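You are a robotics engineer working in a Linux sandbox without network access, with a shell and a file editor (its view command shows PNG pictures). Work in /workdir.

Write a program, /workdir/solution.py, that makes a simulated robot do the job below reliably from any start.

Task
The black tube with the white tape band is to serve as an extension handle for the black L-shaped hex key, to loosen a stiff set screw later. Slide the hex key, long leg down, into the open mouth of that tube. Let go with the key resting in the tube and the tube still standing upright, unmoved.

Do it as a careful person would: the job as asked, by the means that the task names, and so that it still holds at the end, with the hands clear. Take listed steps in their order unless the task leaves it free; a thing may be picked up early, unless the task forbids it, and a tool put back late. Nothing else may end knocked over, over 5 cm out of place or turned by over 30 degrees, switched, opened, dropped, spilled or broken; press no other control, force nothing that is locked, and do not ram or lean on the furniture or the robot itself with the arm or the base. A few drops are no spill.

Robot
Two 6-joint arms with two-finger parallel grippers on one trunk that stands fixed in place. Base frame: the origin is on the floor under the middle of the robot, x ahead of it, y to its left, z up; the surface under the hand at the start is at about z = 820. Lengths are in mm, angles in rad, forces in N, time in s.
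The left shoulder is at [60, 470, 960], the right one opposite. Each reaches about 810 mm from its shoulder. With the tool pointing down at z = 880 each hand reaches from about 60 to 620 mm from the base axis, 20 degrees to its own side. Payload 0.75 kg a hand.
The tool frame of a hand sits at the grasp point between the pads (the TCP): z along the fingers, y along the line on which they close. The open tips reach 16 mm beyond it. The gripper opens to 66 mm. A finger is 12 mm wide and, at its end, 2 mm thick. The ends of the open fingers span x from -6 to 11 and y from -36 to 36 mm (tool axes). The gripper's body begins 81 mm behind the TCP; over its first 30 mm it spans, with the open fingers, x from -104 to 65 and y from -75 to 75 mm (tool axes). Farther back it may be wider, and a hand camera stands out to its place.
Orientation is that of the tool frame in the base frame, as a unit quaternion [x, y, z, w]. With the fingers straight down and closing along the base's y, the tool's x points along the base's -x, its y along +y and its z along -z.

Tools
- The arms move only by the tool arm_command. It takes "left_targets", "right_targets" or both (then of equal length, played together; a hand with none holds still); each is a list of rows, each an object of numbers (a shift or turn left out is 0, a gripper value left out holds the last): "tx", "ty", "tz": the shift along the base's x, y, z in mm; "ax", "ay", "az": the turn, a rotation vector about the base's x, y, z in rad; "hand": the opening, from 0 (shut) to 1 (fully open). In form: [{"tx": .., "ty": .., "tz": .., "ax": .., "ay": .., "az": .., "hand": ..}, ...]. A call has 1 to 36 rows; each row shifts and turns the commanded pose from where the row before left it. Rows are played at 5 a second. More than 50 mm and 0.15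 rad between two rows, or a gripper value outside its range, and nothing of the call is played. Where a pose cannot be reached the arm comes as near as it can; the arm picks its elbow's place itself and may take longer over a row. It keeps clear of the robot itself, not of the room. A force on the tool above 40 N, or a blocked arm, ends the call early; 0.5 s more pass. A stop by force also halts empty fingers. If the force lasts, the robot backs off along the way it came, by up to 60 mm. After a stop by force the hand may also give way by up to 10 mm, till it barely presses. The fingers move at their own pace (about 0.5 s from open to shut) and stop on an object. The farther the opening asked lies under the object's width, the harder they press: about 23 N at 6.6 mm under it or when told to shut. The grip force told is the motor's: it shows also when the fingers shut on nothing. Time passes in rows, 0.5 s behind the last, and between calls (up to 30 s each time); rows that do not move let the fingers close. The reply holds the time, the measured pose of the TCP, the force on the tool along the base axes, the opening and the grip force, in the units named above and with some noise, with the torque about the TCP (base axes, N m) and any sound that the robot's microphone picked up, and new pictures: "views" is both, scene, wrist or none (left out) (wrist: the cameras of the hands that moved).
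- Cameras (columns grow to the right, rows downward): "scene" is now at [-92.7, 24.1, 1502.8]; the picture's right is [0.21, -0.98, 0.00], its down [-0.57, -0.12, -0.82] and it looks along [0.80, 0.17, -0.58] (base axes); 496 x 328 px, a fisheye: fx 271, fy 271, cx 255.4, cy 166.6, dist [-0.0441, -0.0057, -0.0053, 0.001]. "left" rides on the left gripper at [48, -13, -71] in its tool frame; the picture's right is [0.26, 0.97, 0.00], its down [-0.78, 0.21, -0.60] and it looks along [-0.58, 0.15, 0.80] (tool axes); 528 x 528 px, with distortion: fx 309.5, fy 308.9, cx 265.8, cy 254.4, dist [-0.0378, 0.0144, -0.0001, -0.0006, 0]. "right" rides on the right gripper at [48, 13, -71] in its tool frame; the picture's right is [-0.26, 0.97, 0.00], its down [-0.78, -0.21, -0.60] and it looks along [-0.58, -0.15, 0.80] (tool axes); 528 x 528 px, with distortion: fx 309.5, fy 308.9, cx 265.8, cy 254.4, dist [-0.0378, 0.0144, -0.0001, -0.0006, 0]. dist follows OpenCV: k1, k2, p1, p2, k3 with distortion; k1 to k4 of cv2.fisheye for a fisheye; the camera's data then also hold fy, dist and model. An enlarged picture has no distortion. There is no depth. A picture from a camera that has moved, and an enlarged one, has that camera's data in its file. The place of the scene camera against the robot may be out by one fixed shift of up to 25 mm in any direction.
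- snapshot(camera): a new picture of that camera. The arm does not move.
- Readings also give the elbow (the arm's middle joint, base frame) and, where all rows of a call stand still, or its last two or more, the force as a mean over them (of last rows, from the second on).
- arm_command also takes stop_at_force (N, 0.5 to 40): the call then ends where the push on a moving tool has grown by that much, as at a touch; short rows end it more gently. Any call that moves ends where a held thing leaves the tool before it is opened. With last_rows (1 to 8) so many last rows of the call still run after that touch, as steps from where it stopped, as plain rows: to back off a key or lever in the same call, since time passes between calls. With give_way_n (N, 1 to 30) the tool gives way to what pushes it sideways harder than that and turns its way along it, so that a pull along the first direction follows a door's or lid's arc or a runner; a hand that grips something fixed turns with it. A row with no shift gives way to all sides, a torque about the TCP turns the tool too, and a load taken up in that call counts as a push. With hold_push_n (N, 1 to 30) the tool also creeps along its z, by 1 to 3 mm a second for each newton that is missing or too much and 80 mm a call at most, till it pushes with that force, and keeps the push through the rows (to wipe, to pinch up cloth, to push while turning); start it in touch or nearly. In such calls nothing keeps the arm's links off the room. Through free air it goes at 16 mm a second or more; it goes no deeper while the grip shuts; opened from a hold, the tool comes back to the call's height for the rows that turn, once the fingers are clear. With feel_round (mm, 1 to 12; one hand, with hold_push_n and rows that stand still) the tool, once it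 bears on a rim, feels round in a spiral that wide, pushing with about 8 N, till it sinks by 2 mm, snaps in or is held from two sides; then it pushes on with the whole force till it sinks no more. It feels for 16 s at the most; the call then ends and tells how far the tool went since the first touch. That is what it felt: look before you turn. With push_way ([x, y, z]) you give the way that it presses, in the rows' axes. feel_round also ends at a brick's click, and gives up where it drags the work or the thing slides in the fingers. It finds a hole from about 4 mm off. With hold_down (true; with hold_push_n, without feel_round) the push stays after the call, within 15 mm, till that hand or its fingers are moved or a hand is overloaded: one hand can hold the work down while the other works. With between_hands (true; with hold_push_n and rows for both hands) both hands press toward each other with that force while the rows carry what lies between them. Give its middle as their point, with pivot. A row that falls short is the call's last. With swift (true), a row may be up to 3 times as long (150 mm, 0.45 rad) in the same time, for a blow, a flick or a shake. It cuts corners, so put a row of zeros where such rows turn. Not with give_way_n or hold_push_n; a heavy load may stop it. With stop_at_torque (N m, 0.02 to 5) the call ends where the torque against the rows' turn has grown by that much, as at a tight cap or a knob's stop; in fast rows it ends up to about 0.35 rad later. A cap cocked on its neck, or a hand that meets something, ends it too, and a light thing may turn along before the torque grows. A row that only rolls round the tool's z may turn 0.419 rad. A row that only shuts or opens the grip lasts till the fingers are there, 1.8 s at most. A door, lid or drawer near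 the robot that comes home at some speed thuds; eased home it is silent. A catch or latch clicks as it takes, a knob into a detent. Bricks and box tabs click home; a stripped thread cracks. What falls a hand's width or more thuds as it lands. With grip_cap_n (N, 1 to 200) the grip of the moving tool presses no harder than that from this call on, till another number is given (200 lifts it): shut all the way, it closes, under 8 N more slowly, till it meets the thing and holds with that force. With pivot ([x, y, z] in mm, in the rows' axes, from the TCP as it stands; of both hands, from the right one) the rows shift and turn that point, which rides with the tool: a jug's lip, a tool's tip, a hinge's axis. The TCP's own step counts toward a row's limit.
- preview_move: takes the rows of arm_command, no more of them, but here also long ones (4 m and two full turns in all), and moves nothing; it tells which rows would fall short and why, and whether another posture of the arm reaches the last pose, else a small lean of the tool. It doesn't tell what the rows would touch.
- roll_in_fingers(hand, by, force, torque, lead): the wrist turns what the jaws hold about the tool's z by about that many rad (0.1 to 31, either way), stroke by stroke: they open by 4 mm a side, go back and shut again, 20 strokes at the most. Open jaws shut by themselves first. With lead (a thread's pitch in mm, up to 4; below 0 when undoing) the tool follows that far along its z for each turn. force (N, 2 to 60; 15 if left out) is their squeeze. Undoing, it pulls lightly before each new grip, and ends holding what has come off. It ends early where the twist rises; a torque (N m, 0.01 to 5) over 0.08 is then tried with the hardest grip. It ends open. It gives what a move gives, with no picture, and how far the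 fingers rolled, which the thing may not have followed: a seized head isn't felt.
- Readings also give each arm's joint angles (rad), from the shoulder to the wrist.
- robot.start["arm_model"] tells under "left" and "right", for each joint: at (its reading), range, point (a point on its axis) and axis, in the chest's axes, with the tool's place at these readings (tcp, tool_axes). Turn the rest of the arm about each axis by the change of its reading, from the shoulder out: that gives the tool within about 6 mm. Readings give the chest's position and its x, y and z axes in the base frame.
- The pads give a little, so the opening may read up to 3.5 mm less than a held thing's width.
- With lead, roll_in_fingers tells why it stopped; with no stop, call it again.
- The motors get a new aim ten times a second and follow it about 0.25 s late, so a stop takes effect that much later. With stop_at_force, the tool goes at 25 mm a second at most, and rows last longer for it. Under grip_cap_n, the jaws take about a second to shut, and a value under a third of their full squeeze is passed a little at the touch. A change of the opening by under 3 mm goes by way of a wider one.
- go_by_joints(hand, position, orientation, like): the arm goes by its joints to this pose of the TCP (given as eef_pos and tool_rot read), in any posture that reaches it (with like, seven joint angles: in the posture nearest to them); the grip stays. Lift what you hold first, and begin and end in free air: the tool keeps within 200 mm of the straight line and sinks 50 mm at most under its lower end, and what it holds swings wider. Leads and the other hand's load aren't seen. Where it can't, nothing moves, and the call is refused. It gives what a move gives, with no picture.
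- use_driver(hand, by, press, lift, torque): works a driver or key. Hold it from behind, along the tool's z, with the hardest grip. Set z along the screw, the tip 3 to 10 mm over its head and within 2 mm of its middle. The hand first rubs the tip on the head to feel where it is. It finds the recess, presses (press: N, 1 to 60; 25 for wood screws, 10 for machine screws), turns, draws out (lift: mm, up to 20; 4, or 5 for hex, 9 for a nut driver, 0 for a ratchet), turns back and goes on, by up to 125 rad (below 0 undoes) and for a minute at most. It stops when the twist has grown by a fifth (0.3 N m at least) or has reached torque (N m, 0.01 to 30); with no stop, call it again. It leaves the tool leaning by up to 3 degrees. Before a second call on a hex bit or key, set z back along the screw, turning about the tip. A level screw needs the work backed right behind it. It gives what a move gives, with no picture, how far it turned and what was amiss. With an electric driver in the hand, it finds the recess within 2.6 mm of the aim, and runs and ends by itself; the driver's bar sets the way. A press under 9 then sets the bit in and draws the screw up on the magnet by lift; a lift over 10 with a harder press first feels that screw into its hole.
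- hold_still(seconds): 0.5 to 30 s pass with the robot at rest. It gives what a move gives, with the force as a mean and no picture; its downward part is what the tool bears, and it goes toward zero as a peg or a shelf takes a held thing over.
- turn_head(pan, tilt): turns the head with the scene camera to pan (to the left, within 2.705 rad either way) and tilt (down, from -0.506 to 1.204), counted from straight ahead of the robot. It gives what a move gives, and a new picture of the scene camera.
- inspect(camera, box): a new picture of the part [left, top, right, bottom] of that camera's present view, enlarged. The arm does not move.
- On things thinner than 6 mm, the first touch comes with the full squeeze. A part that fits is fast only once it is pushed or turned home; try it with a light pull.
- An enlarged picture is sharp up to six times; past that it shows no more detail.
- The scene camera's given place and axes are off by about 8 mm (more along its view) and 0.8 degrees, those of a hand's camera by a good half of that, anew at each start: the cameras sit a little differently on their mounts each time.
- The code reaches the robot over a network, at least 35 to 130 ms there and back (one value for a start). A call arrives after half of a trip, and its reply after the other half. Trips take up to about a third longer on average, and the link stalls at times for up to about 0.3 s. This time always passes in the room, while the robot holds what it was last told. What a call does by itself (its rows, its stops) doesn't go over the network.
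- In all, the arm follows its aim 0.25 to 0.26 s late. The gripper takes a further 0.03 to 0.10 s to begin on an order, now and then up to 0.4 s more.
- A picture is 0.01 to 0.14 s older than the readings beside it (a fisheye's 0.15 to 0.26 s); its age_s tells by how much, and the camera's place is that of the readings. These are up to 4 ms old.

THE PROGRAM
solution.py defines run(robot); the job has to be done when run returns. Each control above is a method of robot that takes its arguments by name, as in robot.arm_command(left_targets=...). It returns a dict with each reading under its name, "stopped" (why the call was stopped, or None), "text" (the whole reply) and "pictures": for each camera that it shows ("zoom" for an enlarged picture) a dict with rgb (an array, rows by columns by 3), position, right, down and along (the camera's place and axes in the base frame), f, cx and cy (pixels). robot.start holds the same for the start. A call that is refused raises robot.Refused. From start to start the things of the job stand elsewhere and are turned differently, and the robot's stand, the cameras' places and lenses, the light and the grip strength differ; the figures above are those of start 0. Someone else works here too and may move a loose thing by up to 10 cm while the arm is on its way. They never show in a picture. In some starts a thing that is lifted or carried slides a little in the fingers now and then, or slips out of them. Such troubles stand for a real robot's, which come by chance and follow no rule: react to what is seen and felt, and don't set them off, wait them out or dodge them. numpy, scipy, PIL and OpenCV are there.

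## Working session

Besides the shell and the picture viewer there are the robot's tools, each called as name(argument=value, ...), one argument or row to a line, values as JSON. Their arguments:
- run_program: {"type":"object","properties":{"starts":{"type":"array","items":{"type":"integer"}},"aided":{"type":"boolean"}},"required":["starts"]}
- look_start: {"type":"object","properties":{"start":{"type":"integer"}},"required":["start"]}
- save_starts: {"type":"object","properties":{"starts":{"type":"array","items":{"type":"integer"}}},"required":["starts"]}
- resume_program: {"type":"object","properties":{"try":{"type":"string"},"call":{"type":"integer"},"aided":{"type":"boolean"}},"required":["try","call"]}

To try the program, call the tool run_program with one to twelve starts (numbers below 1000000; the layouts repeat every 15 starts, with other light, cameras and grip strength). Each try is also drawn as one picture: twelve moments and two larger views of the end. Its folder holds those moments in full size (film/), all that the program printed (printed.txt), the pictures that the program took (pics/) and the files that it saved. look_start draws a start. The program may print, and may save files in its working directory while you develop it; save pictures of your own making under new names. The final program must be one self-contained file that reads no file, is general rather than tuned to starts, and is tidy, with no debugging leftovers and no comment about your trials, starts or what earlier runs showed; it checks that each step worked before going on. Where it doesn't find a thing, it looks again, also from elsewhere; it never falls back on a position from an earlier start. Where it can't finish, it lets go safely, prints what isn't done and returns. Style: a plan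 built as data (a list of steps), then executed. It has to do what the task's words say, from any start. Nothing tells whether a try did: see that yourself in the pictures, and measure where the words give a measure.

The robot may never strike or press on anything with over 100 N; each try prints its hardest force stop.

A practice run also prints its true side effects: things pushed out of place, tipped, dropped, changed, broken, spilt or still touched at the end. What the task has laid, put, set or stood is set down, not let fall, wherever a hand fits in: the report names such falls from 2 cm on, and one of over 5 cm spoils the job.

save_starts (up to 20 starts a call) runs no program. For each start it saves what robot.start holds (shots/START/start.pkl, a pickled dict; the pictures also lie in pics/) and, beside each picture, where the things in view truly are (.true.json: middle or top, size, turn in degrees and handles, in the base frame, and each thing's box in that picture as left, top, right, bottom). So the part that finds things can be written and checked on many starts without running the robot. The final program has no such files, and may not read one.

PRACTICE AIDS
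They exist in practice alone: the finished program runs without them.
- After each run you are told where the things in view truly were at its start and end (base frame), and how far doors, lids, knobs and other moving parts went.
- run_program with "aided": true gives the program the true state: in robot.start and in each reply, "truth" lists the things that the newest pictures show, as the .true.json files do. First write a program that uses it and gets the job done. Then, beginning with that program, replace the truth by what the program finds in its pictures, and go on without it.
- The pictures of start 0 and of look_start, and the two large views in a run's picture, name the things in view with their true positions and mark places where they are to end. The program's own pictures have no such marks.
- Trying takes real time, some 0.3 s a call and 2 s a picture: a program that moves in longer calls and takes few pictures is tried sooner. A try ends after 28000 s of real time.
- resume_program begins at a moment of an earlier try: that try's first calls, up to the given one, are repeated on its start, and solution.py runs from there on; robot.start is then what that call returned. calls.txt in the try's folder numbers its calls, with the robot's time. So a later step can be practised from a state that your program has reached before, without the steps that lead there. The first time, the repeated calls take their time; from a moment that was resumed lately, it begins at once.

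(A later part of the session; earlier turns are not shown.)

```bash
cd /workdir && ls && cat build.sh final.sh summ.sh && wc -l src/*.py && cat src/1_geometry.py
```

```text
arm.py
build.sh
dev_off.py
final.sh
kin.py
lib0.py
mont.py
o1.py
o2.py
o3.py
o4.py
o5.py
o6.py
old
pics
runs
shots
solution.py
src
start0
summ.sh
tmp
viewlog.py
vis.py
vis2.py
#!/bin/sh
cd /workdir && cat src/[1-5]_*.py src/dev.py > solution.py
#!/bin/sh
cd /workdir && cat src/[1-5]_*.py | grep -v "^ *dbg(" > solution.py && python -m pyflakes solution.py 2>/dev/null; python -c "import ast;ast.parse(open('/workdir/solution.py').read())"; wc -l solution.py
#!/bin/sh
for d in /workdir/runs/$1_*; do echo "== $d"; grep -E "$2" $d/out.txt | cut -c1-${3:-170}; done
  155 src/1_geometry.py
  296 src/2_vision.py
  207 src/3_arm.py
  180 src/4_plan.py
  378 src/5_steps.py
   78 src/dev.py
   43 src/t_flat.py
   21 src/t_head.py
   17 src/t_hyst.py
   25 src/t_move.py
   24 src/t_slip.py
 1424 total
"""Slides the hex key, long leg down, into the upright tube with the white tape band.

The key is taken from above by the end of its short leg, turned until its long leg hangs
straight down, steered into the tube by the head's and the hand's camera and let go on the rim.
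Lengths are in mm, angles in rad; a pose is a 4 x 4 matrix.
"""
import copy
from collections import namedtuple
from contextlib import suppress
from itertools import product

import cv2
import numpy as np
from numpy.linalg import inv, norm
from scipy.ndimage import gaussian_filter1d, map_coordinates
from scipy.spatial.transform import Rotation

BENCH = 820.0
TUBE_HEIGHT, TUBE_RADIUS, NECK_START, NECK_RADIUS = 152.0, 16.7, 130.0, 14.1
BAND = (91.0, 110.3)
LONG_LEG, SHORT_LEG, BEND, KEY_RADIUS = 92.1, 33.0, 8.0, 2.5
FINGERTIP = np.array([3.0, 0.0, 16.5])
FULL_OPENING = 66.0
X, Y, Z = np.eye(3)
PINCH = FINGERTIP - KEY_RADIUS * Z


class Setback(Exception):
    """A step found that it did not work."""


# ---------------------------------------------------------------- geometry

def unit(v):
    return v / np.maximum(norm(v, axis=-1, keepdims=True), 1e-9)


def pose(position=(0, 0, 0), turn=(0, 0, 0)):
    """Pose, or array of poses, from a position and a rotation vector."""
    position, turn = np.broadcast_arrays(np.asarray(position, float), np.asarray(turn, float))
    matrix = np.zeros(turn.shape[:-1] + (4, 4))
    rotations = Rotation.from_rotvec(turn.reshape(-1, 3).copy()).as_matrix()
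    matrix[..., :3, :3] = rotations.reshape(turn.shape + (3,))
    matrix[..., :3, 3] = position
    matrix[..., 3, 3] = 1
    return matrix


def spin(axis, angle):
    return pose(turn=np.multiply.outer(angle, axis))


def frame(position, axes):
    matrix = pose(position)
    matrix[:3, :3] = Rotation.from_matrix(np.transpose(axes)).as_matrix()
    return matrix


def nudged(matrix, change, pivot):
    """A pose turned about a pivot and shifted; the change holds the shift, then the rotation vector."""
    return pose(pivot + change[..., :3], change[..., 3:]) @ pose(-pivot) @ matrix


def place(matrix, points):
    """Points given in a frame (or in each of several frames), in the outer frame."""
    return points @ np.swapaxes(matrix[..., :3, :3], -1, -2) + matrix[..., None, :3, 3]


def difference(a, b):
    """Shift and rotation vector, along the outer axes, that lead from pose a to pose b."""
    return b[:3, 3] - a[:3, 3], Rotation.from_matrix(b[:3, :3] @ a[:3, :3].T).as_rotvec()


def between(a, b, step=10.0, turn_step=0.1):
    """Poses along the straight way from a (left out) to b."""
    shift, turn = difference(a, b)
    count = int(max(norm(shift) / step, norm(turn) / turn_step)) + 1
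    share = np.arange(1, count + 1)[:, None] / count
    return nudged(a, share * np.r_[shift, turn], a[:3, 3])


def grid(*axes):
    return np.stack(np.meshgrid(*axes, indexing="ij"), -1).reshape(-1, len(axes))


class Chain:
    """Kinematics of one arm, elbow up and wrist bent one way."""

    JOINTS = [0, 1, 3, 4, 5, 6]
    WRIST_BEND = (0.22, 1.9)
    LEAST_ELBOW_BEND = 0.2

    def __init__(self, start, hand):
        model = start["arm_model"][hand]
        points, angles = np.array(model["point"]), model["at"]
        self.side = np.sign(model["axis"][0][2])
        self.shoulder = points[1] + np.round(start["chest position"])
        upper = spin(Z, -self.side * angles[0])[:3, :3] @ (points[3] - points[1])
        self.kink = np.arctan2(upper[0], upper[2]) - angles[1]
        self.links = norm(upper), norm(points[5] - points[3]), norm(model["tcp"] - points[5])
        self.limits = np.array(model["range"])[self.JOINTS].T
        self.limits[:, 4] = self.WRIST_BEND
        self.limits[0, 2] = self.kink + self.LEAST_ELBOW_BEND

    def frames(self, q):
        """Poses of forearm (at the elbow) and tool."""
        q = np.moveaxis(q, -1, 0)
        upper, fore, hand = (pose(length * Z) for length in self.links)
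        elbow = (pose(self.shoulder) @ spin(Z, self.side * q[0]) @ spin(Y, q[1] + self.kink)
                 @ upper @ spin(Y, q[2] - self.kink))
        wrist = spin(Z, self.side * q[3]) @ spin(Y, q[4]) @ spin(Z, self.side * q[5])
        return elbow, elbow @ fore @ wrist @ hand

    def tool(self, q):
        return self.frames(q)[1]

    def solve(self, tool):
        """Joint angles for one or several tool poses; NaN where the arm is too short."""
        upper, fore, hand = self.links
        wrist = tool[..., :3, 3] - hand * tool[..., :3, 2] - self.shoulder
        cosine = ((wrist ** 2).sum(-1) - upper ** 2 - fore ** 2) / (2 * upper * fore)
        bend = np.arccos(cosine.clip(-1, 1))
        heading = np.arctan2(wrist[..., 1], wrist[..., 0])
        pitch = (np.arctan2(norm(wrist[..., :2], axis=-1), wrist[..., 2])
                 - np.arctan2(fore * np.sin(bend), upper + fore * np.cos(bend)))
        rest = spin(Y, -pitch - bend) @ spin(Z, -heading) @ tool
        q = np.stack([self.side * heading, pitch - self.kink, bend + self.kink,
                      self.side * np.arctan2(rest[..., 1, 2], rest[..., 0, 2]),
                      np.arccos(rest[..., 2, 2].clip(-1, 1)),
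                      self.side * np.arctan2(rest[..., 2, 1], -rest[..., 2, 0])], -1)
        return np.where(cosine[..., None] < 1, q, np.nan)

    def line(self, start, goal, step=10.0):
        """Postures along the straight way between two tool poses, the start left out."""
        path = self.solve(np.concatenate([start[None], between(start, goal, step)]))
        return np.unwrap(path, axis=0)[1:]

    def sweep(self, start, goal, via=()):
        """Postures that turn the wrist joints evenly while the tool runs straight through the via points."""
        corners = np.vstack([self.tool(start)[:3, 3], *via, self.tool(goal)[:3, 3]])
        lengths = np.r_[0, np.cumsum(norm(np.diff(corners, axis=0), axis=1) + 1)]
        share = np.linspace(0, 1, int(max(lengths[-1] / 25, norm(goal - start) / 0.13)) + 3)
        points = np.transpose([np.interp(share * lengths[-1], lengths, axis) for axis in corners.T])
        path = start + share[:, None] * (goal - start)
        for _ in range(5):
            reached = self.tool(path[:, None] + 1e-4 * np.eye(4, 6, -1))[..., :3, 3]
            slopes = (reached[:, 1:] - reached[:, :1]) / 1e-4
            pull = slopes @ (points - reached[:, 0])[..., None]
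            path[:, :3] += np.linalg.solve(slopes @ slopes.swapaxes(1, 2) + 70 ** 2 * np.eye(3), pull)[..., 0]
        return path[1:]

    def slack(self, q, axis=None):
        """Least distance of the joints from their limits; negative if a posture is out of reach."""
        return np.nan_to_num(np.minimum(q - self.limits[0], self.limits[1] - q), nan=-1).min(axis)
```

```bash
cd /workdir && cat src/2_vision.py
```

```text
# ---------------------------------------------------------------- pictures

Outline = namedtuple("Outline", "pixels normals used")
Fit = namedtuple("Fit", "mean cov seen hits score")


class View:
    """A picture and its camera's pose (x right, y down, z ahead); hidden pixels are NaN."""

    def __init__(self, eye, picture):
        self.eye = eye
        self.camera = frame(picture["position"], [picture["right"], picture["down"], picture["along"]])
        self.focal = np.array([picture["f"], picture.get("fy", picture["f"])])
        self.centre = np.array([picture["cx"], picture["cy"]])
        self.dist = picture.get("dist")
        self.fisheye = picture.get("model") == "fisheye"
        self.grey = cv2.GaussianBlur(picture["rgb"].astype(np.float32).mean(2), (0, 0), 0.7)

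    def at(self, camera):
        view = copy.copy(self)
        view.camera = camera
        return view

    def within(self, thing):
        """The same view in the frame of a thing with the given pose."""
        return self.at(inv(thing) @ self.camera)

    def without(self, *bodies):
        """The same view with convex bodies, each given by points, hidden."""
        mask = np.zeros(self.grey.shape, np.uint8)
        for body in bodies:
            ahead = body[(body - self.camera[:3, 3]) @ self.camera[:3, 2] > 10]
            if len(ahead):
                cv2.fillConvexPoly(mask, cv2.convexHull(self.project(ahead).round().astype(np.int32)), 1)
        view = copy.copy(self)
        view.grey = np.where(cv2.dilate(mask, np.ones((5, 5), np.uint8)), np.nan, self.grey)
        return view

    def project(self, points):
        local = (points - self.camera[:3, 3]) @ self.camera[:3, :3]
        xy, k = local[..., :2] / np.maximum(local[..., 2:], 1.0), self.dist
        r2 = (xy ** 2).sum(-1, keepdims=True) + 1e-12
        if k is not None and self.fisheye:
            t = np.arctan(np.sqrt(r2))
            xy = xy * t * np.polyval([*k[::-1], 1], t ** 2) / np.sqrt(r2)
        elif k is not None:
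            r2 = np.minimum(r2, 2)
            radial = 1 + k[0] * r2 + k[1] * r2 ** 2 + k[4] * r2 ** 3
            xy = xy * (radial + 2 * k[2] * xy[..., 1:] + 2 * k[3] * xy[..., :1]) + r2 * [k[3], k[2]]
        return xy * self.focal + self.centre

    def sample(self, pixels):
        return map_coordinates(self.grey, [pixels[..., 1], pixels[..., 0]], order=1, cval=np.nan)

    def shade(self, points):
        """Logarithm of the brightness at these points in space."""
        return np.log(self.sample(self.project(points)) + 10)


def mean_seen(values, least=1, axis=0):
    """Mean of the values that are not NaN, filled up with zeros to the least count."""
    return np.nansum(values, axis) / np.maximum(np.isfinite(values).sum(axis), least)


def edge_along(view, points, ahead, dark):
    """Outline through the points, heading for those ahead, with the dark side given."""
    pixels = view.project(points)
    normals = unit(view.project(ahead) - pixels)[:, ::-1] * [1, -1]
    normals *= np.sign(((pixels - view.project(dark)) * normals).sum(1, keepdims=True))
    return Outline(pixels, normals, np.ones(len(pixels), bool))


def joined(outlines):
    return Outline(*map(np.concatenate, zip(*outlines)))


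def edge_offsets(view, outline, reach):
    """How far along each normal the picture steps from dark to light, and by how much."""
    span = np.arange(-reach - 2, reach + 2.01, 0.5)
    profile = view.sample(outline.pixels[:, None] + span[:, None] * outline.normals[:, None])
    slope = np.nan_to_num(2 * gaussian_filter1d(profile, 1.2, axis=1, order=1, truncate=3))
    before, here, after, span = slope[:, 3:-5], slope[:, 4:-4], slope[:, 5:-3], span[4:-4]
    peaks = here * ((here >= before) & (here >= after))
    best = np.arange(len(peaks)), np.argmax(peaks * (1 - 0.4 * (span / reach) ** 2), 1)
    curve = np.minimum(before[best] - 2 * here[best] + after[best], -1e-6)
    return span[best[1]] + 0.25 * ((before[best] - after[best]) / curve).clip(-1, 1), peaks[best]


def rough_fit(view, outline, moves):
    """Random search for the mix of moves, in standard deviations, that parts dark from light best."""
    def ranked(tries, gap):
        pixels = outline.pixels + np.tensordot(tries, moves, 1)
        light, dark = (np.log(view.sample(pixels + side * outline.normals) + 10) for side in (gap, -gap))
        worth = np.nansum(((light - dark) / 0.5).clip(-0.3, 1) * outline.used, 1) - 0.7 * (tries ** 2).sum(1)
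        return tries[np.argsort(-worth)]

    rng = np.random.default_rng(0)
    inside = np.isfinite(view.sample(outline.pixels))
    slopes = (moves * outline.normals).sum(2) * inside
    spread = slopes @ slopes.T / max(inside.sum(), 1)
    tries = rng.normal(0, 1.2, (int(np.clip(20 * np.trace(spread), 30, 2000)), 6))
    for gap in (5.0, 3.5, 2.5)[2 * (np.trace(spread) < 20):]:
        best = np.vstack([np.zeros(6), ranked(tries, gap)[:11]])
        steps = rng.multivariate_normal(np.zeros(6), inv(4 * np.eye(6) + spread / (gap - 1) ** 2), 180)
        tries = np.vstack([best, best.repeat(15, 0) + steps])
    return ranked(tries, 2.0)[0]


def fit_outline(outline_of, view_of, cov):
    """The change of pose, of the given covariance, with which the outline in view_of(change) lies on edges."""
    root = np.linalg.cholesky(cov)

    def linearised(x):
        view = view_of(root @ x)
        outline = outline_of(view)
        moved = np.array([outline_of(view_of(root @ (x + step))).pixels for step in 1e-3 * np.eye(6)])
        return view, outline, (moved - outline.pixels) / 1e-3

    x = rough_fit(*linearised(np.zeros(6)))
    for reach in (5, 3, 2):
        view, outline, moves = linearised(x)
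        offsets, strength = edge_offsets(view, outline, reach)
        seen = outline.used & np.isfinite(sum(view.sample(outline.pixels + gap * outline.normals) for gap in (3, -3)))
        found = seen & (strength > 3)
        slopes, misfit = (moves * outline.normals).sum(2).T, offsets
        for round_ in range(8):
            scale = max(0.6, reach / (2 + round_))
            weights = 0.5 * found / (1 + (misfit / scale) ** 2) ** 2 / scale ** 2
            inverse = inv(slopes.T @ (slopes * weights[:, None]) + np.eye(6))
            step = inverse @ (slopes.T @ (weights * offsets) - x)
            misfit = offsets - slopes @ step
        x = x + step
    return Fit(root @ x, root @ inverse @ root.T, seen.sum(), (found & (np.abs(misfit) < 1.2)).sum(),
               found @ np.exp(-misfit ** 2 / 1.5) - x @ x / 2)


def convincing(fit, least_hits, least_share=0.6):
    return fit.hits >= max(least_hits, least_share * fit.seen)


# ---------------------------------------------------------------- shapes
# Key frame: origin where the legs' axes meet, x to the long leg's tip, y to the short leg's end.
# Tube frame: origin in the middle of its foot, z up.

def ring(radius, height, angles):
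    radius, height, angles = np.broadcast_arrays(radius, height, angles)
    return np.stack([radius * np.cos(angles), radius * np.sin(angles), height], -1)


def key_spine():
    """Points along the key's axis, and the heading from tip to end at each."""
    long, short = np.linspace(LONG_LEG - 3, BEND, 28), np.linspace(BEND, SHORT_LEG - 2, 12)
    bend = np.radians([15, 30, 45, 60, 75])
    points = np.vstack([np.outer(long, X), BEND * (X + Y) - ring(BEND, 0, np.pi / 2 - bend), np.outer(short, Y)])
    return points, ring(1, 0, np.pi - np.r_[0 * long, bend, 0 * short + np.pi / 2])


KEY_SPINE, KEY_HEADING = key_spine()
KEY_SECTION = ring(2.8, 0, np.arange(6) * np.pi / 3)[:, :2]
KEY_LEGS = [grid([-3, LONG_LEG], [-3, 3], [-3, 3]), grid([-3, 3], [-3, SHORT_LEG], [-3, 3])]
AROUND = np.arange(16) * np.pi / 8
TUBE_BODY = np.vstack([ring(*grid([TUBE_RADIUS], np.linspace(0, NECK_START, 4), AROUND).T),
                       ring(NECK_RADIUS, TUBE_HEIGHT, AROUND)])
HAND_PARTS = [
    grid(np.linspace(-36, 36, 5), np.linspace(-75, 75, 9), [-81, -112]),          # finger rail
    grid(np.linspace(-118, -45, 5), np.linspace(-28, 28, 4), [-95, -125, -160]),  # housing
    grid([36, 52, 68], np.linspace(-28, 28, 4), [-60, -95]),                      # camera
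    ring(*grid([50], [-140, -170, -200, -230], AROUND).T),                        # wrist
]
FOREARM = ring(*grid([45], [150, 200, 250, 300], AROUND[::2]).T)


def finger_body(opening, side, length):
    """Corners of the sections through a finger, from its tip back over this length."""
    back, edge, outer = grid(np.linspace(0, length, 7), [-1, 1], [0, 1]).T
    taper = 0.26 * back
    return FINGERTIP + np.c_[edge * (5 + taper), side * (opening / 2 + outer * (1.5 + taper)), -back]


def finger_outline(view, opening):
    inner, outer, far = np.array([8.0, 0, 16.5]), np.array([8.0, 1.46, 16.5]), np.array([-2.1, 0.05, 16.75])
    edges = [(inner, far, 0.1, 0.9, [0, 1, -1]), (far, far + [-7.9, 1.5, -30], 0.05, 0.8, [1, 0.3, 0]),
             (outer, outer + [5.14, 5.29, -20], 0.1, 1.0, [-1, 0, 0])]
    parts = []
    for side, (a, b, first, last, inward) in product((-1, 1), edges):
        points, mirror = a + np.outer(np.linspace(first, last, 14), b - a) + Y * opening / 2, [1, side, 1]
        parts.append(edge_along(view, *(mirror * (points + d) for d in (0, 0.01 * (b - a), inward))))
    return joined(parts)


def key_outline(view):
    spine = np.vstack([KEY_SPINE, LONG_LEG * X, SHORT_LEG * Y])
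    heading = np.vstack([KEY_HEADING, X, Y])
    across = np.stack([np.cross(Z, heading), 0 * heading + Z], 1)
    corners, middles = view.project(spine[:, None] + KEY_SECTION @ across), view.project(spine)
    onward = unit(view.project(spine + heading) - middles)
    parts, count = [], len(KEY_SPINE)
    for side in (1, -1):
        normals = side * onward[:count, ::-1] * [1, -1]
        outermost = np.argmax((corners[:count] * normals[:, None]).sum(2), 1)
        parts.append(Outline(corners[np.arange(count), outermost], normals, np.ones(count, bool)))
    for end in (-2, -1):
        sides = np.roll(corners[end], 1, 0) - corners[end]
        normals = unit(sides)[:, ::-1] * [1, -1]
        normals *= np.sign(((corners[end] - middles[end]) * normals).sum(1, keepdims=True))
        parts += [Outline(corners[end] + share * sides, normals, normals @ onward[end] > 0.6)
                  for share in (0.25, 0.5, 0.75)]
    return joined(parts)


def tube_outline(view):
    eye = view.camera[:3, 3]
    facing, parts = np.arctan2(eye[1], eye[0]), []
    heights = np.r_[np.linspace(12, BAND[0] - 5, 16), np.linspace(136, TUBE_HEIGHT - 2, 8)]
    radii = np.where(heights < BAND[0], TUBE_RADIUS, NECK_RADIUS)
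    for side in (1, -1):
        points = ring(radii, heights, facing + side * np.arccos((radii / norm(eye[:2])).clip(0, 1)))
        parts.append(edge_along(view, points, points + Z, points * Z))
    near = facing + np.radians(np.linspace(-62, 62, 12))
    top = facing + np.radians(np.linspace(-78, 78, 16)) + np.pi * (eye[2] > TUBE_HEIGHT)
    for radius, height, angles, dark in [(NECK_RADIUS, TUBE_HEIGHT, top, -Z), (17.5, 0.5, near, Z),
                                         (16.8, BAND[0], near, -Z), (16.8, BAND[1], near, Z)]:
        points = ring(radius, height, angles)
        parts.append(edge_along(view, points, ring(radius, height, angles + 0.02), points + dark))
    return joined(parts)


# ---------------------------------------------------------------- finding things

def fit_mount(view, opening):
    """The hand camera's true pose in the tool frame, from the fingers in its picture, or None."""
    def view_of(change):
        return view.at(nudged(view.camera, change, view.camera[:3, 3]))

    fit = fit_outline(lambda seen: finger_outline(seen, opening), view_of,
                      np.diag([4, 4, 4, 0.005, 0.005, 0.005]) ** 2)
    return view_of(fit.mean).camera if convincing(fit, 50, 0.75) else None


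def key_guesses(view, centre, half, cell=1.5):
    """Likely poses of a key lying within a square on the bench: thin dark lines that form an L."""
    def ahead(image, x, y):
        return np.roll(image, (-round(y / cell), -round(x / cell)), (0, 1))

    def smear(image, x, y):
        return cv2.blur(image, (int(x / cell) | 1, int(y / cell) | 1))

    count = int(1.2 * half / cell)
    ticks = np.arange(-count, count + 1) * cell
    middle = np.r_[centre[:2], BENCH + KEY_RADIUS]
    flat = view.shade(middle + grid(ticks, ticks, [0])).reshape(len(ticks), -1).T.astype(np.float32)
    bright = np.percentile(np.nan_to_num(flat), 90)
    guesses = []
    for degrees in range(0, 180, 3):
        turned = cv2.getRotationMatrix2D((count, count), degrees, 1)
        image = cv2.warpAffine(flat, turned, flat.shape, borderValue=np.nan)
        sides = [np.minimum(ahead(image, *gap), ahead(image, *-gap)) for gap in 7 * np.eye(2)[::-1]]
        lines = [((side - image) / 0.6).clip(0, 1) * ((side - bright + 0.6) / 0.2).clip(0, 1) for side in sides]
        long, short = (smear(np.nan_to_num(line, nan=0.3), *size) for line, size in zip(lines, [(80, 1), (1, 22)]))
        on_x, on_y = (smear(np.nan_to_num(line), *size) for line, size in zip(lines, [(8, 1), (1, 8)]))
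        for x, y in product((1, -1), repeat=2):
            score = (ahead(long, 50 * x, 0) * (0.4 + 0.6 * ahead(short, 0, 20 * y))
                     - 0.15 * (ahead(on_x, 103 * x, 0) + ahead(on_x, -11 * x, 0))
                     - 0.1 * (ahead(on_y, 0, 43 * y) + ahead(on_y, 0, -11 * y)))
            _, best, _, (column, row) = cv2.minMaxLoc(score)
            guesses.append((best, pose(middle, Z * np.radians(degrees))
                            @ frame([ticks[column], ticks[row], 0], np.diag([x, y, x * y]))))
    return [guess for score, guess in sorted(guesses, key=lambda pair: -pair[0])[:3] if score > 0.35]


def tube_guesses(view, centre, half, cell=3.0):
    """Likely poses of the tube within a square: a dark upright with a white band."""
    ticks = np.arange(-half, half + 1, cell)
    feet = grid(ticks, ticks, [0]) + np.r_[centre[:2], BENCH]
    near = unit((view.camera[:3, 3] - feet) * [1, 1, 0])
    aside = np.cross(Z, near)

    def shades(heights, spots):
        return view.shade(np.array([feet + z * Z + a * near + b * aside for z in heights for a, b in spots]))

    face = [(16, 0), (11, 12), (11, -12)]
    band = shades([94, 101, 107], face)
    dark = np.vstack([shades([15, 40, 65, 86, 115], face), shades([135, 148], [(14, 0), (9, 10), (9, -10)])])
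    beside = np.vstack([shades([10, 40, 70, 117, 145], [(0, 22), (0, -22)]), shades([-10], [(17, 0)]),
                        shades([TUBE_HEIGHT + 5], [(-16, 0)])])
    white, black = mean_seen(band), mean_seen(dark)
    score = (0.3 * mean_seen(((band - black) / 0.9).clip(-1, 1), len(band))
             + 0.4 * mean_seen(((white - dark) / 0.9).clip(-1, 1), 12)
             + 0.3 * mean_seen(((beside - black) / 0.7).clip(-1, 1), 5))
    guesses = []
    while len(guesses) < 3 and score.max() > 0.6:
        foot = feet[np.argmax(score)]
        guesses.append(pose(foot))
        score[norm(feet - foot, axis=1) < 15] = 0
    return guesses
```

```bash
cd /workdir && cat src/3_arm.py
```

```text
# ---------------------------------------------------------------- arms and belief

class Arm:
    """One arm, with estimates of its joints' errors, sag and friction."""

    SAG = np.array([0, -22, -6, 0, 3, 0]) * 1e-3
    FRICTION = np.array([2.5, 17, 6, 2, 3, 3]) * 1e-3
    JITTER = np.array([2, 2, 2.5, 4, 3, 5]) * 1e-3

    def __init__(self, robot, hand):
        self.robot, self.hand = robot, hand
        self.chain = Chain(robot.start, hand)
        self.read(robot.start)
        self.told = self.chain.tool(self.q)
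        self.lag = np.c_[self.SAG, self.FRICTION]
        self.lag_cov = np.array([np.diag([friction / 2, friction / 3]) ** 2 for friction in self.FRICTION])
        self.offset, self.last_seen, self.mount = np.zeros(6), self.q, None
        self.view(robot.start["pictures"][hand])

    def read(self, reply):
        self.q = np.array(reply[self.hand + "_joint angles"])[Chain.JOINTS]
        self.opening = reply[self.hand + "_width"]

    @property
    def posture(self):
        return self.q + self.offset

    @property
    def tool(self):
        return self.chain.tool(self.posture)

    @property
    def holds_key(self):
        return 2.5 < self.opening < 7

    def view(self, picture):
        """A picture of the hand's camera as a view in the tool frame, the fingers hidden."""
        view = View(self.hand, picture).within(self.chain.tool(self.q))
        if self.mount is None and not self.holds_key:
            self.mount = fit_mount(view, self.opening)
        if self.mount is not None:
            view = view.at(self.mount)
        return view.without(*(finger_body(self.opening, side, 55) for side in (1, -1)))

    def bodies(self):
        """The convex parts of forearm and hand, as points in the base frame."""
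        forearm, tool = self.chain.frames(self.posture)
        fingers = [finger_body(self.opening, side, 90) for side in (1, -1)]
        return [place(forearm, FOREARM)] + [place(tool, part) for part in HAND_PARTS + fingers]

    def command(self, poses, opening=None, **options):
        """Plays the poses as rows; raises Setback if the robot stops short."""
        rows, hand = [], {} if opening is None else {"hand": opening / FULL_OPENING}
        for goal in poses:
            for step in between(self.told, goal, 48.0, 0.145):
                change = np.r_[difference(self.told, step)].tolist()
                rows.append(dict(zip(("tx", "ty", "tz", "ax", "ay", "az"), change), **hand))
                self.told = step
        for first in range(0, len(rows), 36):
            reply = self.robot.arm_command(**{self.hand + "_targets": rows[first:first + 36]}, **options)
            self.read(reply)
            if reply["stopped"]:
                self.told = self.chain.tool(self.q)
                raise Setback(reply["stopped"])

    def anchor(self):
        """Gives the robot its present aim as an absolute pose, so that no error of the rows remains."""
        aim = self.chain.tool(self.q + self.lag[:, 0])
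        self.read(self.robot.go_by_joints(
            hand=self.hand, position=aim[:3, 3].tolist(), like=np.insert(self.q, 2, 0).tolist(),
            orientation=Rotation.from_matrix(aim[:3, :3]).as_quat().tolist()))
        self.told = aim

    def follow(self, postures, learn=True):
        """Runs through the postures, leading each joint by its sag and its friction."""
        path = np.vstack([self.q, postures - self.offset])
        ways = np.sign(np.diff(path, axis=0)) * (np.ptp(path, axis=0) > 1.2e-3)
        leads = self.lag[:, 0] + ways * self.lag[:, 1]
        aims = np.vstack([path[0] + leads[0], path[1:] + leads])
        self.command(self.chain.tool(aims))
        if learn:
            self.learn_lag(aims[-1] - self.q, self.q - path[0], ways[-1])

    def learn_lag(self, lead, travel, way):
        """Kalman update of each joint's sag and friction from the lead that it came to rest with."""
        drift = self.FRICTION * min(0.03 + 0.5 * norm(travel), 0.4)
        for j in range(6):
            cov = self.lag_cov[j] + np.diag([drift[j], drift[j] / 2]) ** 2
            slid = np.sign(travel[j]) if 2.5e-3 < abs(travel[j]) < 0.02 else way[j]
            if slid:
                model = np.array([1.0, slid])
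                gain = cov @ model / (model @ cov @ model + self.JITTER[j] ** 2)
                self.lag[j] += gain * (lead[j] - model @ self.lag[j])
                cov = cov - np.outer(gain, model @ cov)
            self.lag_cov[j] = cov
        self.lag[:, 1] = self.lag[:, 1].clip(0.2 * self.FRICTION, 3 * self.FRICTION)

    def glide(self, *goals, step=10.0, learn=True):
        """Goes straight from one tool pose to the next."""
        path = np.vstack([self.chain.line(a, b, step) for a, b in zip((self.tool, *goals), goals)])
        if self.chain.slack(path) < min(self.chain.slack(self.posture), 0) - 0.08:
            raise Setback("the arm cannot follow the way")
        self.follow(path, learn)

    def settle(self, goal, within=1.5, tries=4):
        for _ in range(tries):
            if norm(difference(self.tool, goal)[0]) < within:
                return
            self.glide(goal)

    def touch_down(self, goal):
        """Goes down till the bench stops the hand; returns how far above the goal that was."""
        for depth in (2.5, 4.5, 6.5, 8.5):
            self.glide(pose(-depth * Z) @ goal, step=4.0, learn=False)
            height = self.tool[2, 3] - goal[2, 3]
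            if height + depth > 2:
                return height
        raise Setback("the bench is not where it was seen")

    def ease(self, press=0.0):
        """Takes the strain out of the joints, but for a slight downward press."""
        self.command([pose(-press * Z) @ self.chain.tool(self.q + self.lag[:, 0])])

    def grip(self, opening):
        self.command([self.told] * 2, opening)


class Belief:
    """One Kalman filter over the errors of the joints, of the head camera and of the things' poses.

    Its parts are the joint offsets of each arm, the correction of the head camera's frame, the
    poses of the tube and of the key, and the hold: the key's pose in the holder's tool frame.
    Changes give a new belief.
    """

    PARTS = ["left", "right", "head", "tube", "key", "hold"]
    OUTLINES = {"tube": tube_outline, "key": key_outline, "hold": key_outline}
    JOINT_SPREAD = [0.02, 0.015, 0.015, 0.04, 0.03, 0.05]
    HEAD_SPREAD = [15, 15, 15, 0.014, 0.014, 0.014]
    PICTURE_SPREAD = [0.3, 0.3, 0.3, 0.003, 0.003, 0.003]

    def __init__(self, arms, head_position):
        self.arms, self.holder = {arm.hand: arm for arm in arms}, None
        self.pivots = {"head": head_position, "hold": PINCH}
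        self.values = {"left": np.zeros(6), "right": np.zeros(6), "head": np.eye(4)}
        self.cov = np.diag(np.r_[self.JOINT_SPREAD, self.JOINT_SPREAD, self.HEAD_SPREAD, np.zeros(18)]) ** 2

    def index(self, part):
        return 6 * self.PARTS.index(part) + np.arange(6)

    def changed(self, **changes):
        belief = copy.copy(self)
        vars(belief).update(changes)
        return belief

    def loosened(self, part, spread):
        cov = self.cov.copy()
        cov[self.index(part), self.index(part)] += np.square(spread)
        return self.changed(cov=cov)

    def forgetting(self, *parts):
        kept = np.repeat([part not in parts for part in self.PARTS], 6)
        return self.changed(cov=self.cov * np.outer(kept, kept),
                            values={part: value for part, value in self.values.items() if part not in parts})

    def placing(self, part, value, spread):
        belief = self.forgetting(part).loosened(part, spread)
        return belief.changed(values={**belief.values, part: value})

    def value(self, part, errors):
        value, change = self.values[part], errors[..., self.index(part)]
        if part in self.arms:
            return value + change
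        return nudged(value, change, self.pivots.get(part, value[:3, 3]))

    def where(self, part, errors=np.zeros(36)):
        """The pose in the base frame of a tool, of the head camera's frame or of a thing."""
        value = self.value(part, errors)
        if part in self.arms:
            return self.arms[part].chain.tool(self.arms[part].q + value)
        return self.where(self.holder, errors) @ value if part == "hold" else value

    def uncluttered(self, view, thing):
        """The view in the base frame, with whatever may cover the thing hidden."""
        bodies = [body for arm in self.arms.values() for body in arm.bodies()] if view.eye == "head" else []
        if thing != "tube" and "tube" in self.values:
            bodies.append(place(self.values["tube"], TUBE_BODY))
        if thing == "tube" and "hold" in self.values:
            bodies += [place(self.where("hold"), leg) for leg in KEY_LEGS]
        return view.at(self.where(view.eye) @ view.camera).without(*bodies)

    def seeing(self, view, thing):
        """The belief after fitting the thing's outline in a view, and that fit."""
        errors = 1e-5 * np.eye(37, 36, -1)
        relative = inv(self.where(view.eye, errors)) @ self.where(thing, errors)
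        changes = inv(relative[0]) @ relative[1:]
        slopes = np.c_[changes[:, :3, 3], changes[:, [2, 0, 1], [1, 2, 0]]].T / 1e-5
        view = self.uncluttered(view, thing).within(self.where(thing))
        range_error = np.r_[0.01 * view.camera[:3, 3], 0, 0, 0]
        prior = slopes @ self.cov @ slopes.T + np.diag(self.PICTURE_SPREAD) ** 2 + np.outer(range_error, range_error)
        fit = fit_outline(self.OUTLINES[thing], lambda x: view.within(pose(x[:3], x[3:])), prior)
        gain = self.cov @ slopes.T @ inv(prior)
        belief = self.changed(values={part: self.value(part, gain @ fit.mean) for part in self.values},
                              cov=self.cov - gain @ (prior - fit.cov) @ gain.T)
        dbg('see', view, thing, fit)
        return belief, fit
```

```bash
cd /workdir && cat src/4_plan.py
```

```text
# ---------------------------------------------------------------- planning

Grasp = namedtuple("Grasp", "arm hold final")
Station = namedtuple("Station", "height back aside", defaults=(0.0, 0.0))

WORK_AREA = np.array([[310, -280], [520, 370]])
FURNITURE = np.array([
    [[590, 230, 0], [700, 405, 2000]],     # post behind the bench
    [[690, -900, 0], [1500, 900, 2000]],   # machine
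    [[470, -900, 0], [700, -370, 1200]],   # fixtures on the right
    [[250, 560, 0], [700, 900, 960]],      # fixtures on the left
    [[-500, -600, 0], [110, 600, 960]],    # the robot's trunk
    [[-500, -150, 0], [40, 150, 2000]],    # its head
])
HAND_BODY = np.vstack(HAND_PARTS)
OPENING_TO_GRASP, OPENING_TO_RELEASE, CARRY_HEIGHT = 18.0, 28.0, 35.0
SIGHTINGS = [Station(35, 70, 47), Station(60, 90, 30), Station(20, 60, 60)]
ABOVE_MOUTH, ON_RIM = Station(LONG_LEG + 14), Station(2.5)
DESCENT = [Station(66), Station(24), ON_RIM]


def parking(arm):
    return pose([260, -450 * arm.chain.side, 1070], np.pi * Y)


def raised(matrix, height):
    return pose(height * Z) @ matrix


def backed(tool, distance):
    return tool @ pose(-np.multiply.outer(distance, Z))


def hold_for(key, spot, along, lean=0.0):
    """The lying key's pose in the tool frame when taken at a spot, the tool's x along the given way."""
    along = unit(key[:3, :3] @ along * [1, 1, 0])
    tips = np.r_[place(key, spot[None])[0, :2], key[2, 3] - KEY_RADIUS + 5 * abs(np.sin(lean))]
    return inv(frame(tips, [along, np.cross(along, Z), -Z]) @ spin(Y, lean) @ pose(-FINGERTIP)) @ key


def end_hold(key):
    """The hold by the short leg's end, which leaves the rest of that leg free to lie on the rim."""
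    return hold_for(key, (SHORT_LEG - 4) * Y, -Y)


def hanging(tube, heading, height=0.0):
    """The key's pose with the long leg down the tube's axis and the short leg this high over the rim."""
    short = ring(1, 0, heading)
    return frame(tube[:3, 3] + (TUBE_HEIGHT + KEY_RADIUS + height) * Z, [-Z, short, np.cross(short, Z)])


def tool_at(station, tube, heading, hold):
    """The tool's pose that hangs the held key at a station near the tube's mouth."""
    away = pose([0, -station.aside, -station.back * np.sign(hold[2, 2])])
    return hanging(tube, heading, station.height) @ away @ inv(hold)


class Planner:
    """Chooses grasps and ways that keep the hand off the tube and the furniture."""

    def __init__(self, arms, tube, head_position):
        self.arms, self.tube, self.head_position = arms, tube, head_position

    def tube_gap(self, points):
        if self.tube is None:
            return points[..., 2] - BENCH - TUBE_HEIGHT
        local = points - self.tube[:3, 3]
        out, up = norm(local[..., :2], axis=-1), local[..., 2]
        return np.minimum(*(np.hypot((out - radius).clip(0), (up - height).clip(0))
                            for radius, height in [(NECK_RADIUS, TUBE_HEIGHT), (TUBE_RADIUS + 1, NECK_START)]))

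    def clearance(self, arm, postures, opening, hold=None, fingers_touch=False):
        """For each posture, the least gap between the arm, with what it holds, and the surroundings."""
        forearm, tool = arm.chain.frames(np.nan_to_num(postures))
        tips = [finger_body(opening, side, 90) for side in (1, -1)]
        tips += [] if hold is None else [place(hold, np.vstack([KEY_SPINE[::3], LONG_LEG * X]))]
        body = np.concatenate([place(tool, HAND_BODY), place(forearm, FOREARM)], -2)
        points = np.concatenate([body, place(tool, np.vstack(tips))], -2)
        idle = parking(self.arms[arm is self.arms[0]])[:3, 3] + [[-300, -80, -20], [110, 80, 400]]
        gaps = [self.tube_gap(points), (body if fingers_touch else points)[..., 2] - BENCH]
        gaps += [norm(points - points.clip(*box), axis=-1) for box in [*FURNITURE, idle]]
        return np.min([gap.min(-1) for gap in gaps], 0)

    def route(self, arm, goal, hold=None, margin=30.0):
        """Postures from where the arm is to a tool pose, by the shortest clear way found."""
        start, end = arm.posture, arm.chain.solve(goal)
        if arm.chain.slack(end) < 0:
            raise Setback("a pose is out of reach")
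        ends = np.array([arm.tool[:3, 3], goal[:3, 3]])
        gaps = self.clearance(arm, [start, end], arm.opening, hold)
        rng = np.random.default_rng(0)
        for spread in np.linspace(0, 170, 120):
            via = ends[0] + np.sort(rng.uniform(-0.2, 1.2, (2, 1)), 0).clip(0, 1) * (ends[1] - ends[0])
            via += spread * (rng.normal(0, 0.5, (2, 3)) + 0.7 * Z)
            if hold is not None:
                bounds = np.vstack([WORK_AREA, ends[:, :2]])
                via[:, :2] = via[:, :2].clip(bounds.min(0), bounds.max(0))
            path = arm.chain.sweep(start, end, via)
            travelled = norm(arm.chain.tool(path)[:, None, :3, 3] - ends, axis=-1)
            needed = np.minimum(margin, (gaps - 3 + 0.2 * travelled).min(1))
            if (arm.chain.slack(path) > min(arm.chain.slack(start), 0) - 0.02
                    and np.abs(np.diff(path, axis=0)).max() < 0.35
                    and (self.clearance(arm, path, arm.opening, hold) > needed).all()):
                return path
        raise Setback("no clear way was found")

    def sight_gap(self, tool):
        """How far the hand's body keeps from the head's lines of sight to the mouth and the key above it."""
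        lines = unit(self.tube[:3, 3] + np.outer(TUBE_HEIGHT + np.arange(0, 110, 20), Z) - self.head_position)
        return norm(np.cross(place(tool, HAND_BODY)[:, None] - self.head_position, lines), axis=-1).min()

    def entry(self, arm, hold, sighting=SIGHTINGS[0], spare=0.07):
        """The short leg's heading with which this arm best lowers the key into the tube, or None."""
        stations = [sighting, sighting._replace(height=ABOVE_MOUTH.height), ABOVE_MOUTH, ON_RIM]
        from_head = unit((self.tube[:3, 3] - self.head_position)[:2])
        costs = {}
        for heading in np.arange(0, 2 * np.pi, 0.12):
            tools = [tool_at(station, self.tube, heading, hold) for station in stations]
            postures = arm.chain.solve(np.array(tools + [backed(tools[-1], 60)]))
            slack, swing = arm.chain.slack(postures), np.ptp(postures, axis=0)
            if slack < spare or swing.max() > 1.5:
                continue
            gaps = self.clearance(arm, postures, OPENING_TO_RELEASE)
            if gaps[3] > 3 and np.delete(gaps, 3).min() > 25:
                side_view = abs(ring(1, 0, heading)[:2] @ from_head)
                outside = norm(tools[0][:2, 3] - tools[0][:2, 3].clip(*WORK_AREA))
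                costs[heading] = (outside / 150 + 0.4 * swing.sum() + 0.05 * norm(postures[0] - arm.posture)
                                  - 3 * min(slack, 0.3) - min(np.delete(gaps, 3).min(), 50) / 100
                                  - 1.5 * min(side_view, 0.8) - min(self.sight_gap(tools[2]), 30) / 30)
        return min(costs, key=costs.get, default=None)

    def finishers(self, hold):
        return [arm for arm in self.arms if self.entry(arm, hold, spare=0.1) is not None]

    def grasp_margin(self, arm, tools):
        """For each tool pose on the bench, by how many mm it and the way down are clear and within reach."""
        postures = arm.chain.solve(backed(tools.reshape(-1, 1, 4, 4), np.array([0, 30, 60])))
        margins = np.where(np.ptp(postures, axis=1).max(1) < 1, 250 * arm.chain.slack(postures, (1, 2)), -1)
        near = margins > 0
        if near.any():
            gaps = self.clearance(arm, postures[near], OPENING_TO_GRASP, fingers_touch=True)
            margins[near] = np.minimum(margins[near], gaps.min(1))
        return margins.reshape(tools.shape[:-2])

    def grasp(self, key, busy):
        """The end hold if an arm can take it, else a hold by which to shift the key first."""
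        hold = end_hold(key)
        finishers = self.finishers(hold)
        if not finishers:
            raise Setback("no arm reaches the tube's mouth")
        margins = {arm: self.grasp_margin(arm, key @ inv(hold)) + 6 * (arm is busy) for arm in finishers}
        if max(margins.values()) > 24:
            return Grasp(max(margins, key=margins.get), hold, True)
        spots = [(s * X, X) for s in (16, 32, 48, 64, 80)] + [(s * Y, Y) for s in (20, 28)]
        options = []
        for arm, (spot, along), side, lean in product(self.arms, spots, (1, -1), (0, 0.25, -0.25, 0.5, -0.5)):
            hold = hold_for(key, spot, side * along, lean)
            margin = self.grasp_margin(arm, key @ inv(hold))
            if margin > 8:
                worth = min(margin, 45) - 25 * abs(lean) - 0.1 * norm(spot - 35 * X) + 6 * (arm is busy)
                options.append((worth, Grasp(arm, hold, False)))
        for _, grasp in sorted(options, key=lambda option: -option[0])[:12]:
            if self.resting_places(grasp.arm, key @ inv(grasp.hold), grasp.hold, finishers):
                return grasp
        raise Setback("the key cannot be taken where it lies")

    def resting_places(self, arm, tool, hold, finishers):
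        """Poses in which the arm can lay the held key, nearest first; any finishers given can take it there."""
        spots = grid(*(np.arange(low + 40, high - 39, 40) for low, high in WORK_AREA.T), [BENCH + KEY_RADIUS])
        flat = spin(X, np.pi * (hold[2, 2] > 0)) @ pose([-40, -10, 0])
        keys = (pose(spots)[:, None] @ spin(Z, np.arange(16) * np.pi / 8) @ flat).reshape(-1, 4, 4)
        keys = keys[(self.tube_gap(place(keys, KEY_SPINE)).min(1) > 70) & (self.grasp_margin(arm, keys @ inv(hold)) > 25)]
        if finishers and len(keys):
            keys = keys[np.max([self.grasp_margin(other, keys @ inv(end_hold(flat))) for other in finishers], 0) > 42]
        if not len(keys):
            return []
        travel = np.abs(arm.chain.solve(keys @ inv(hold)) - arm.chain.solve(tool)) @ [5, 4, 3, 1, 2, 1]
        return list(keys[np.argsort(travel)])
```

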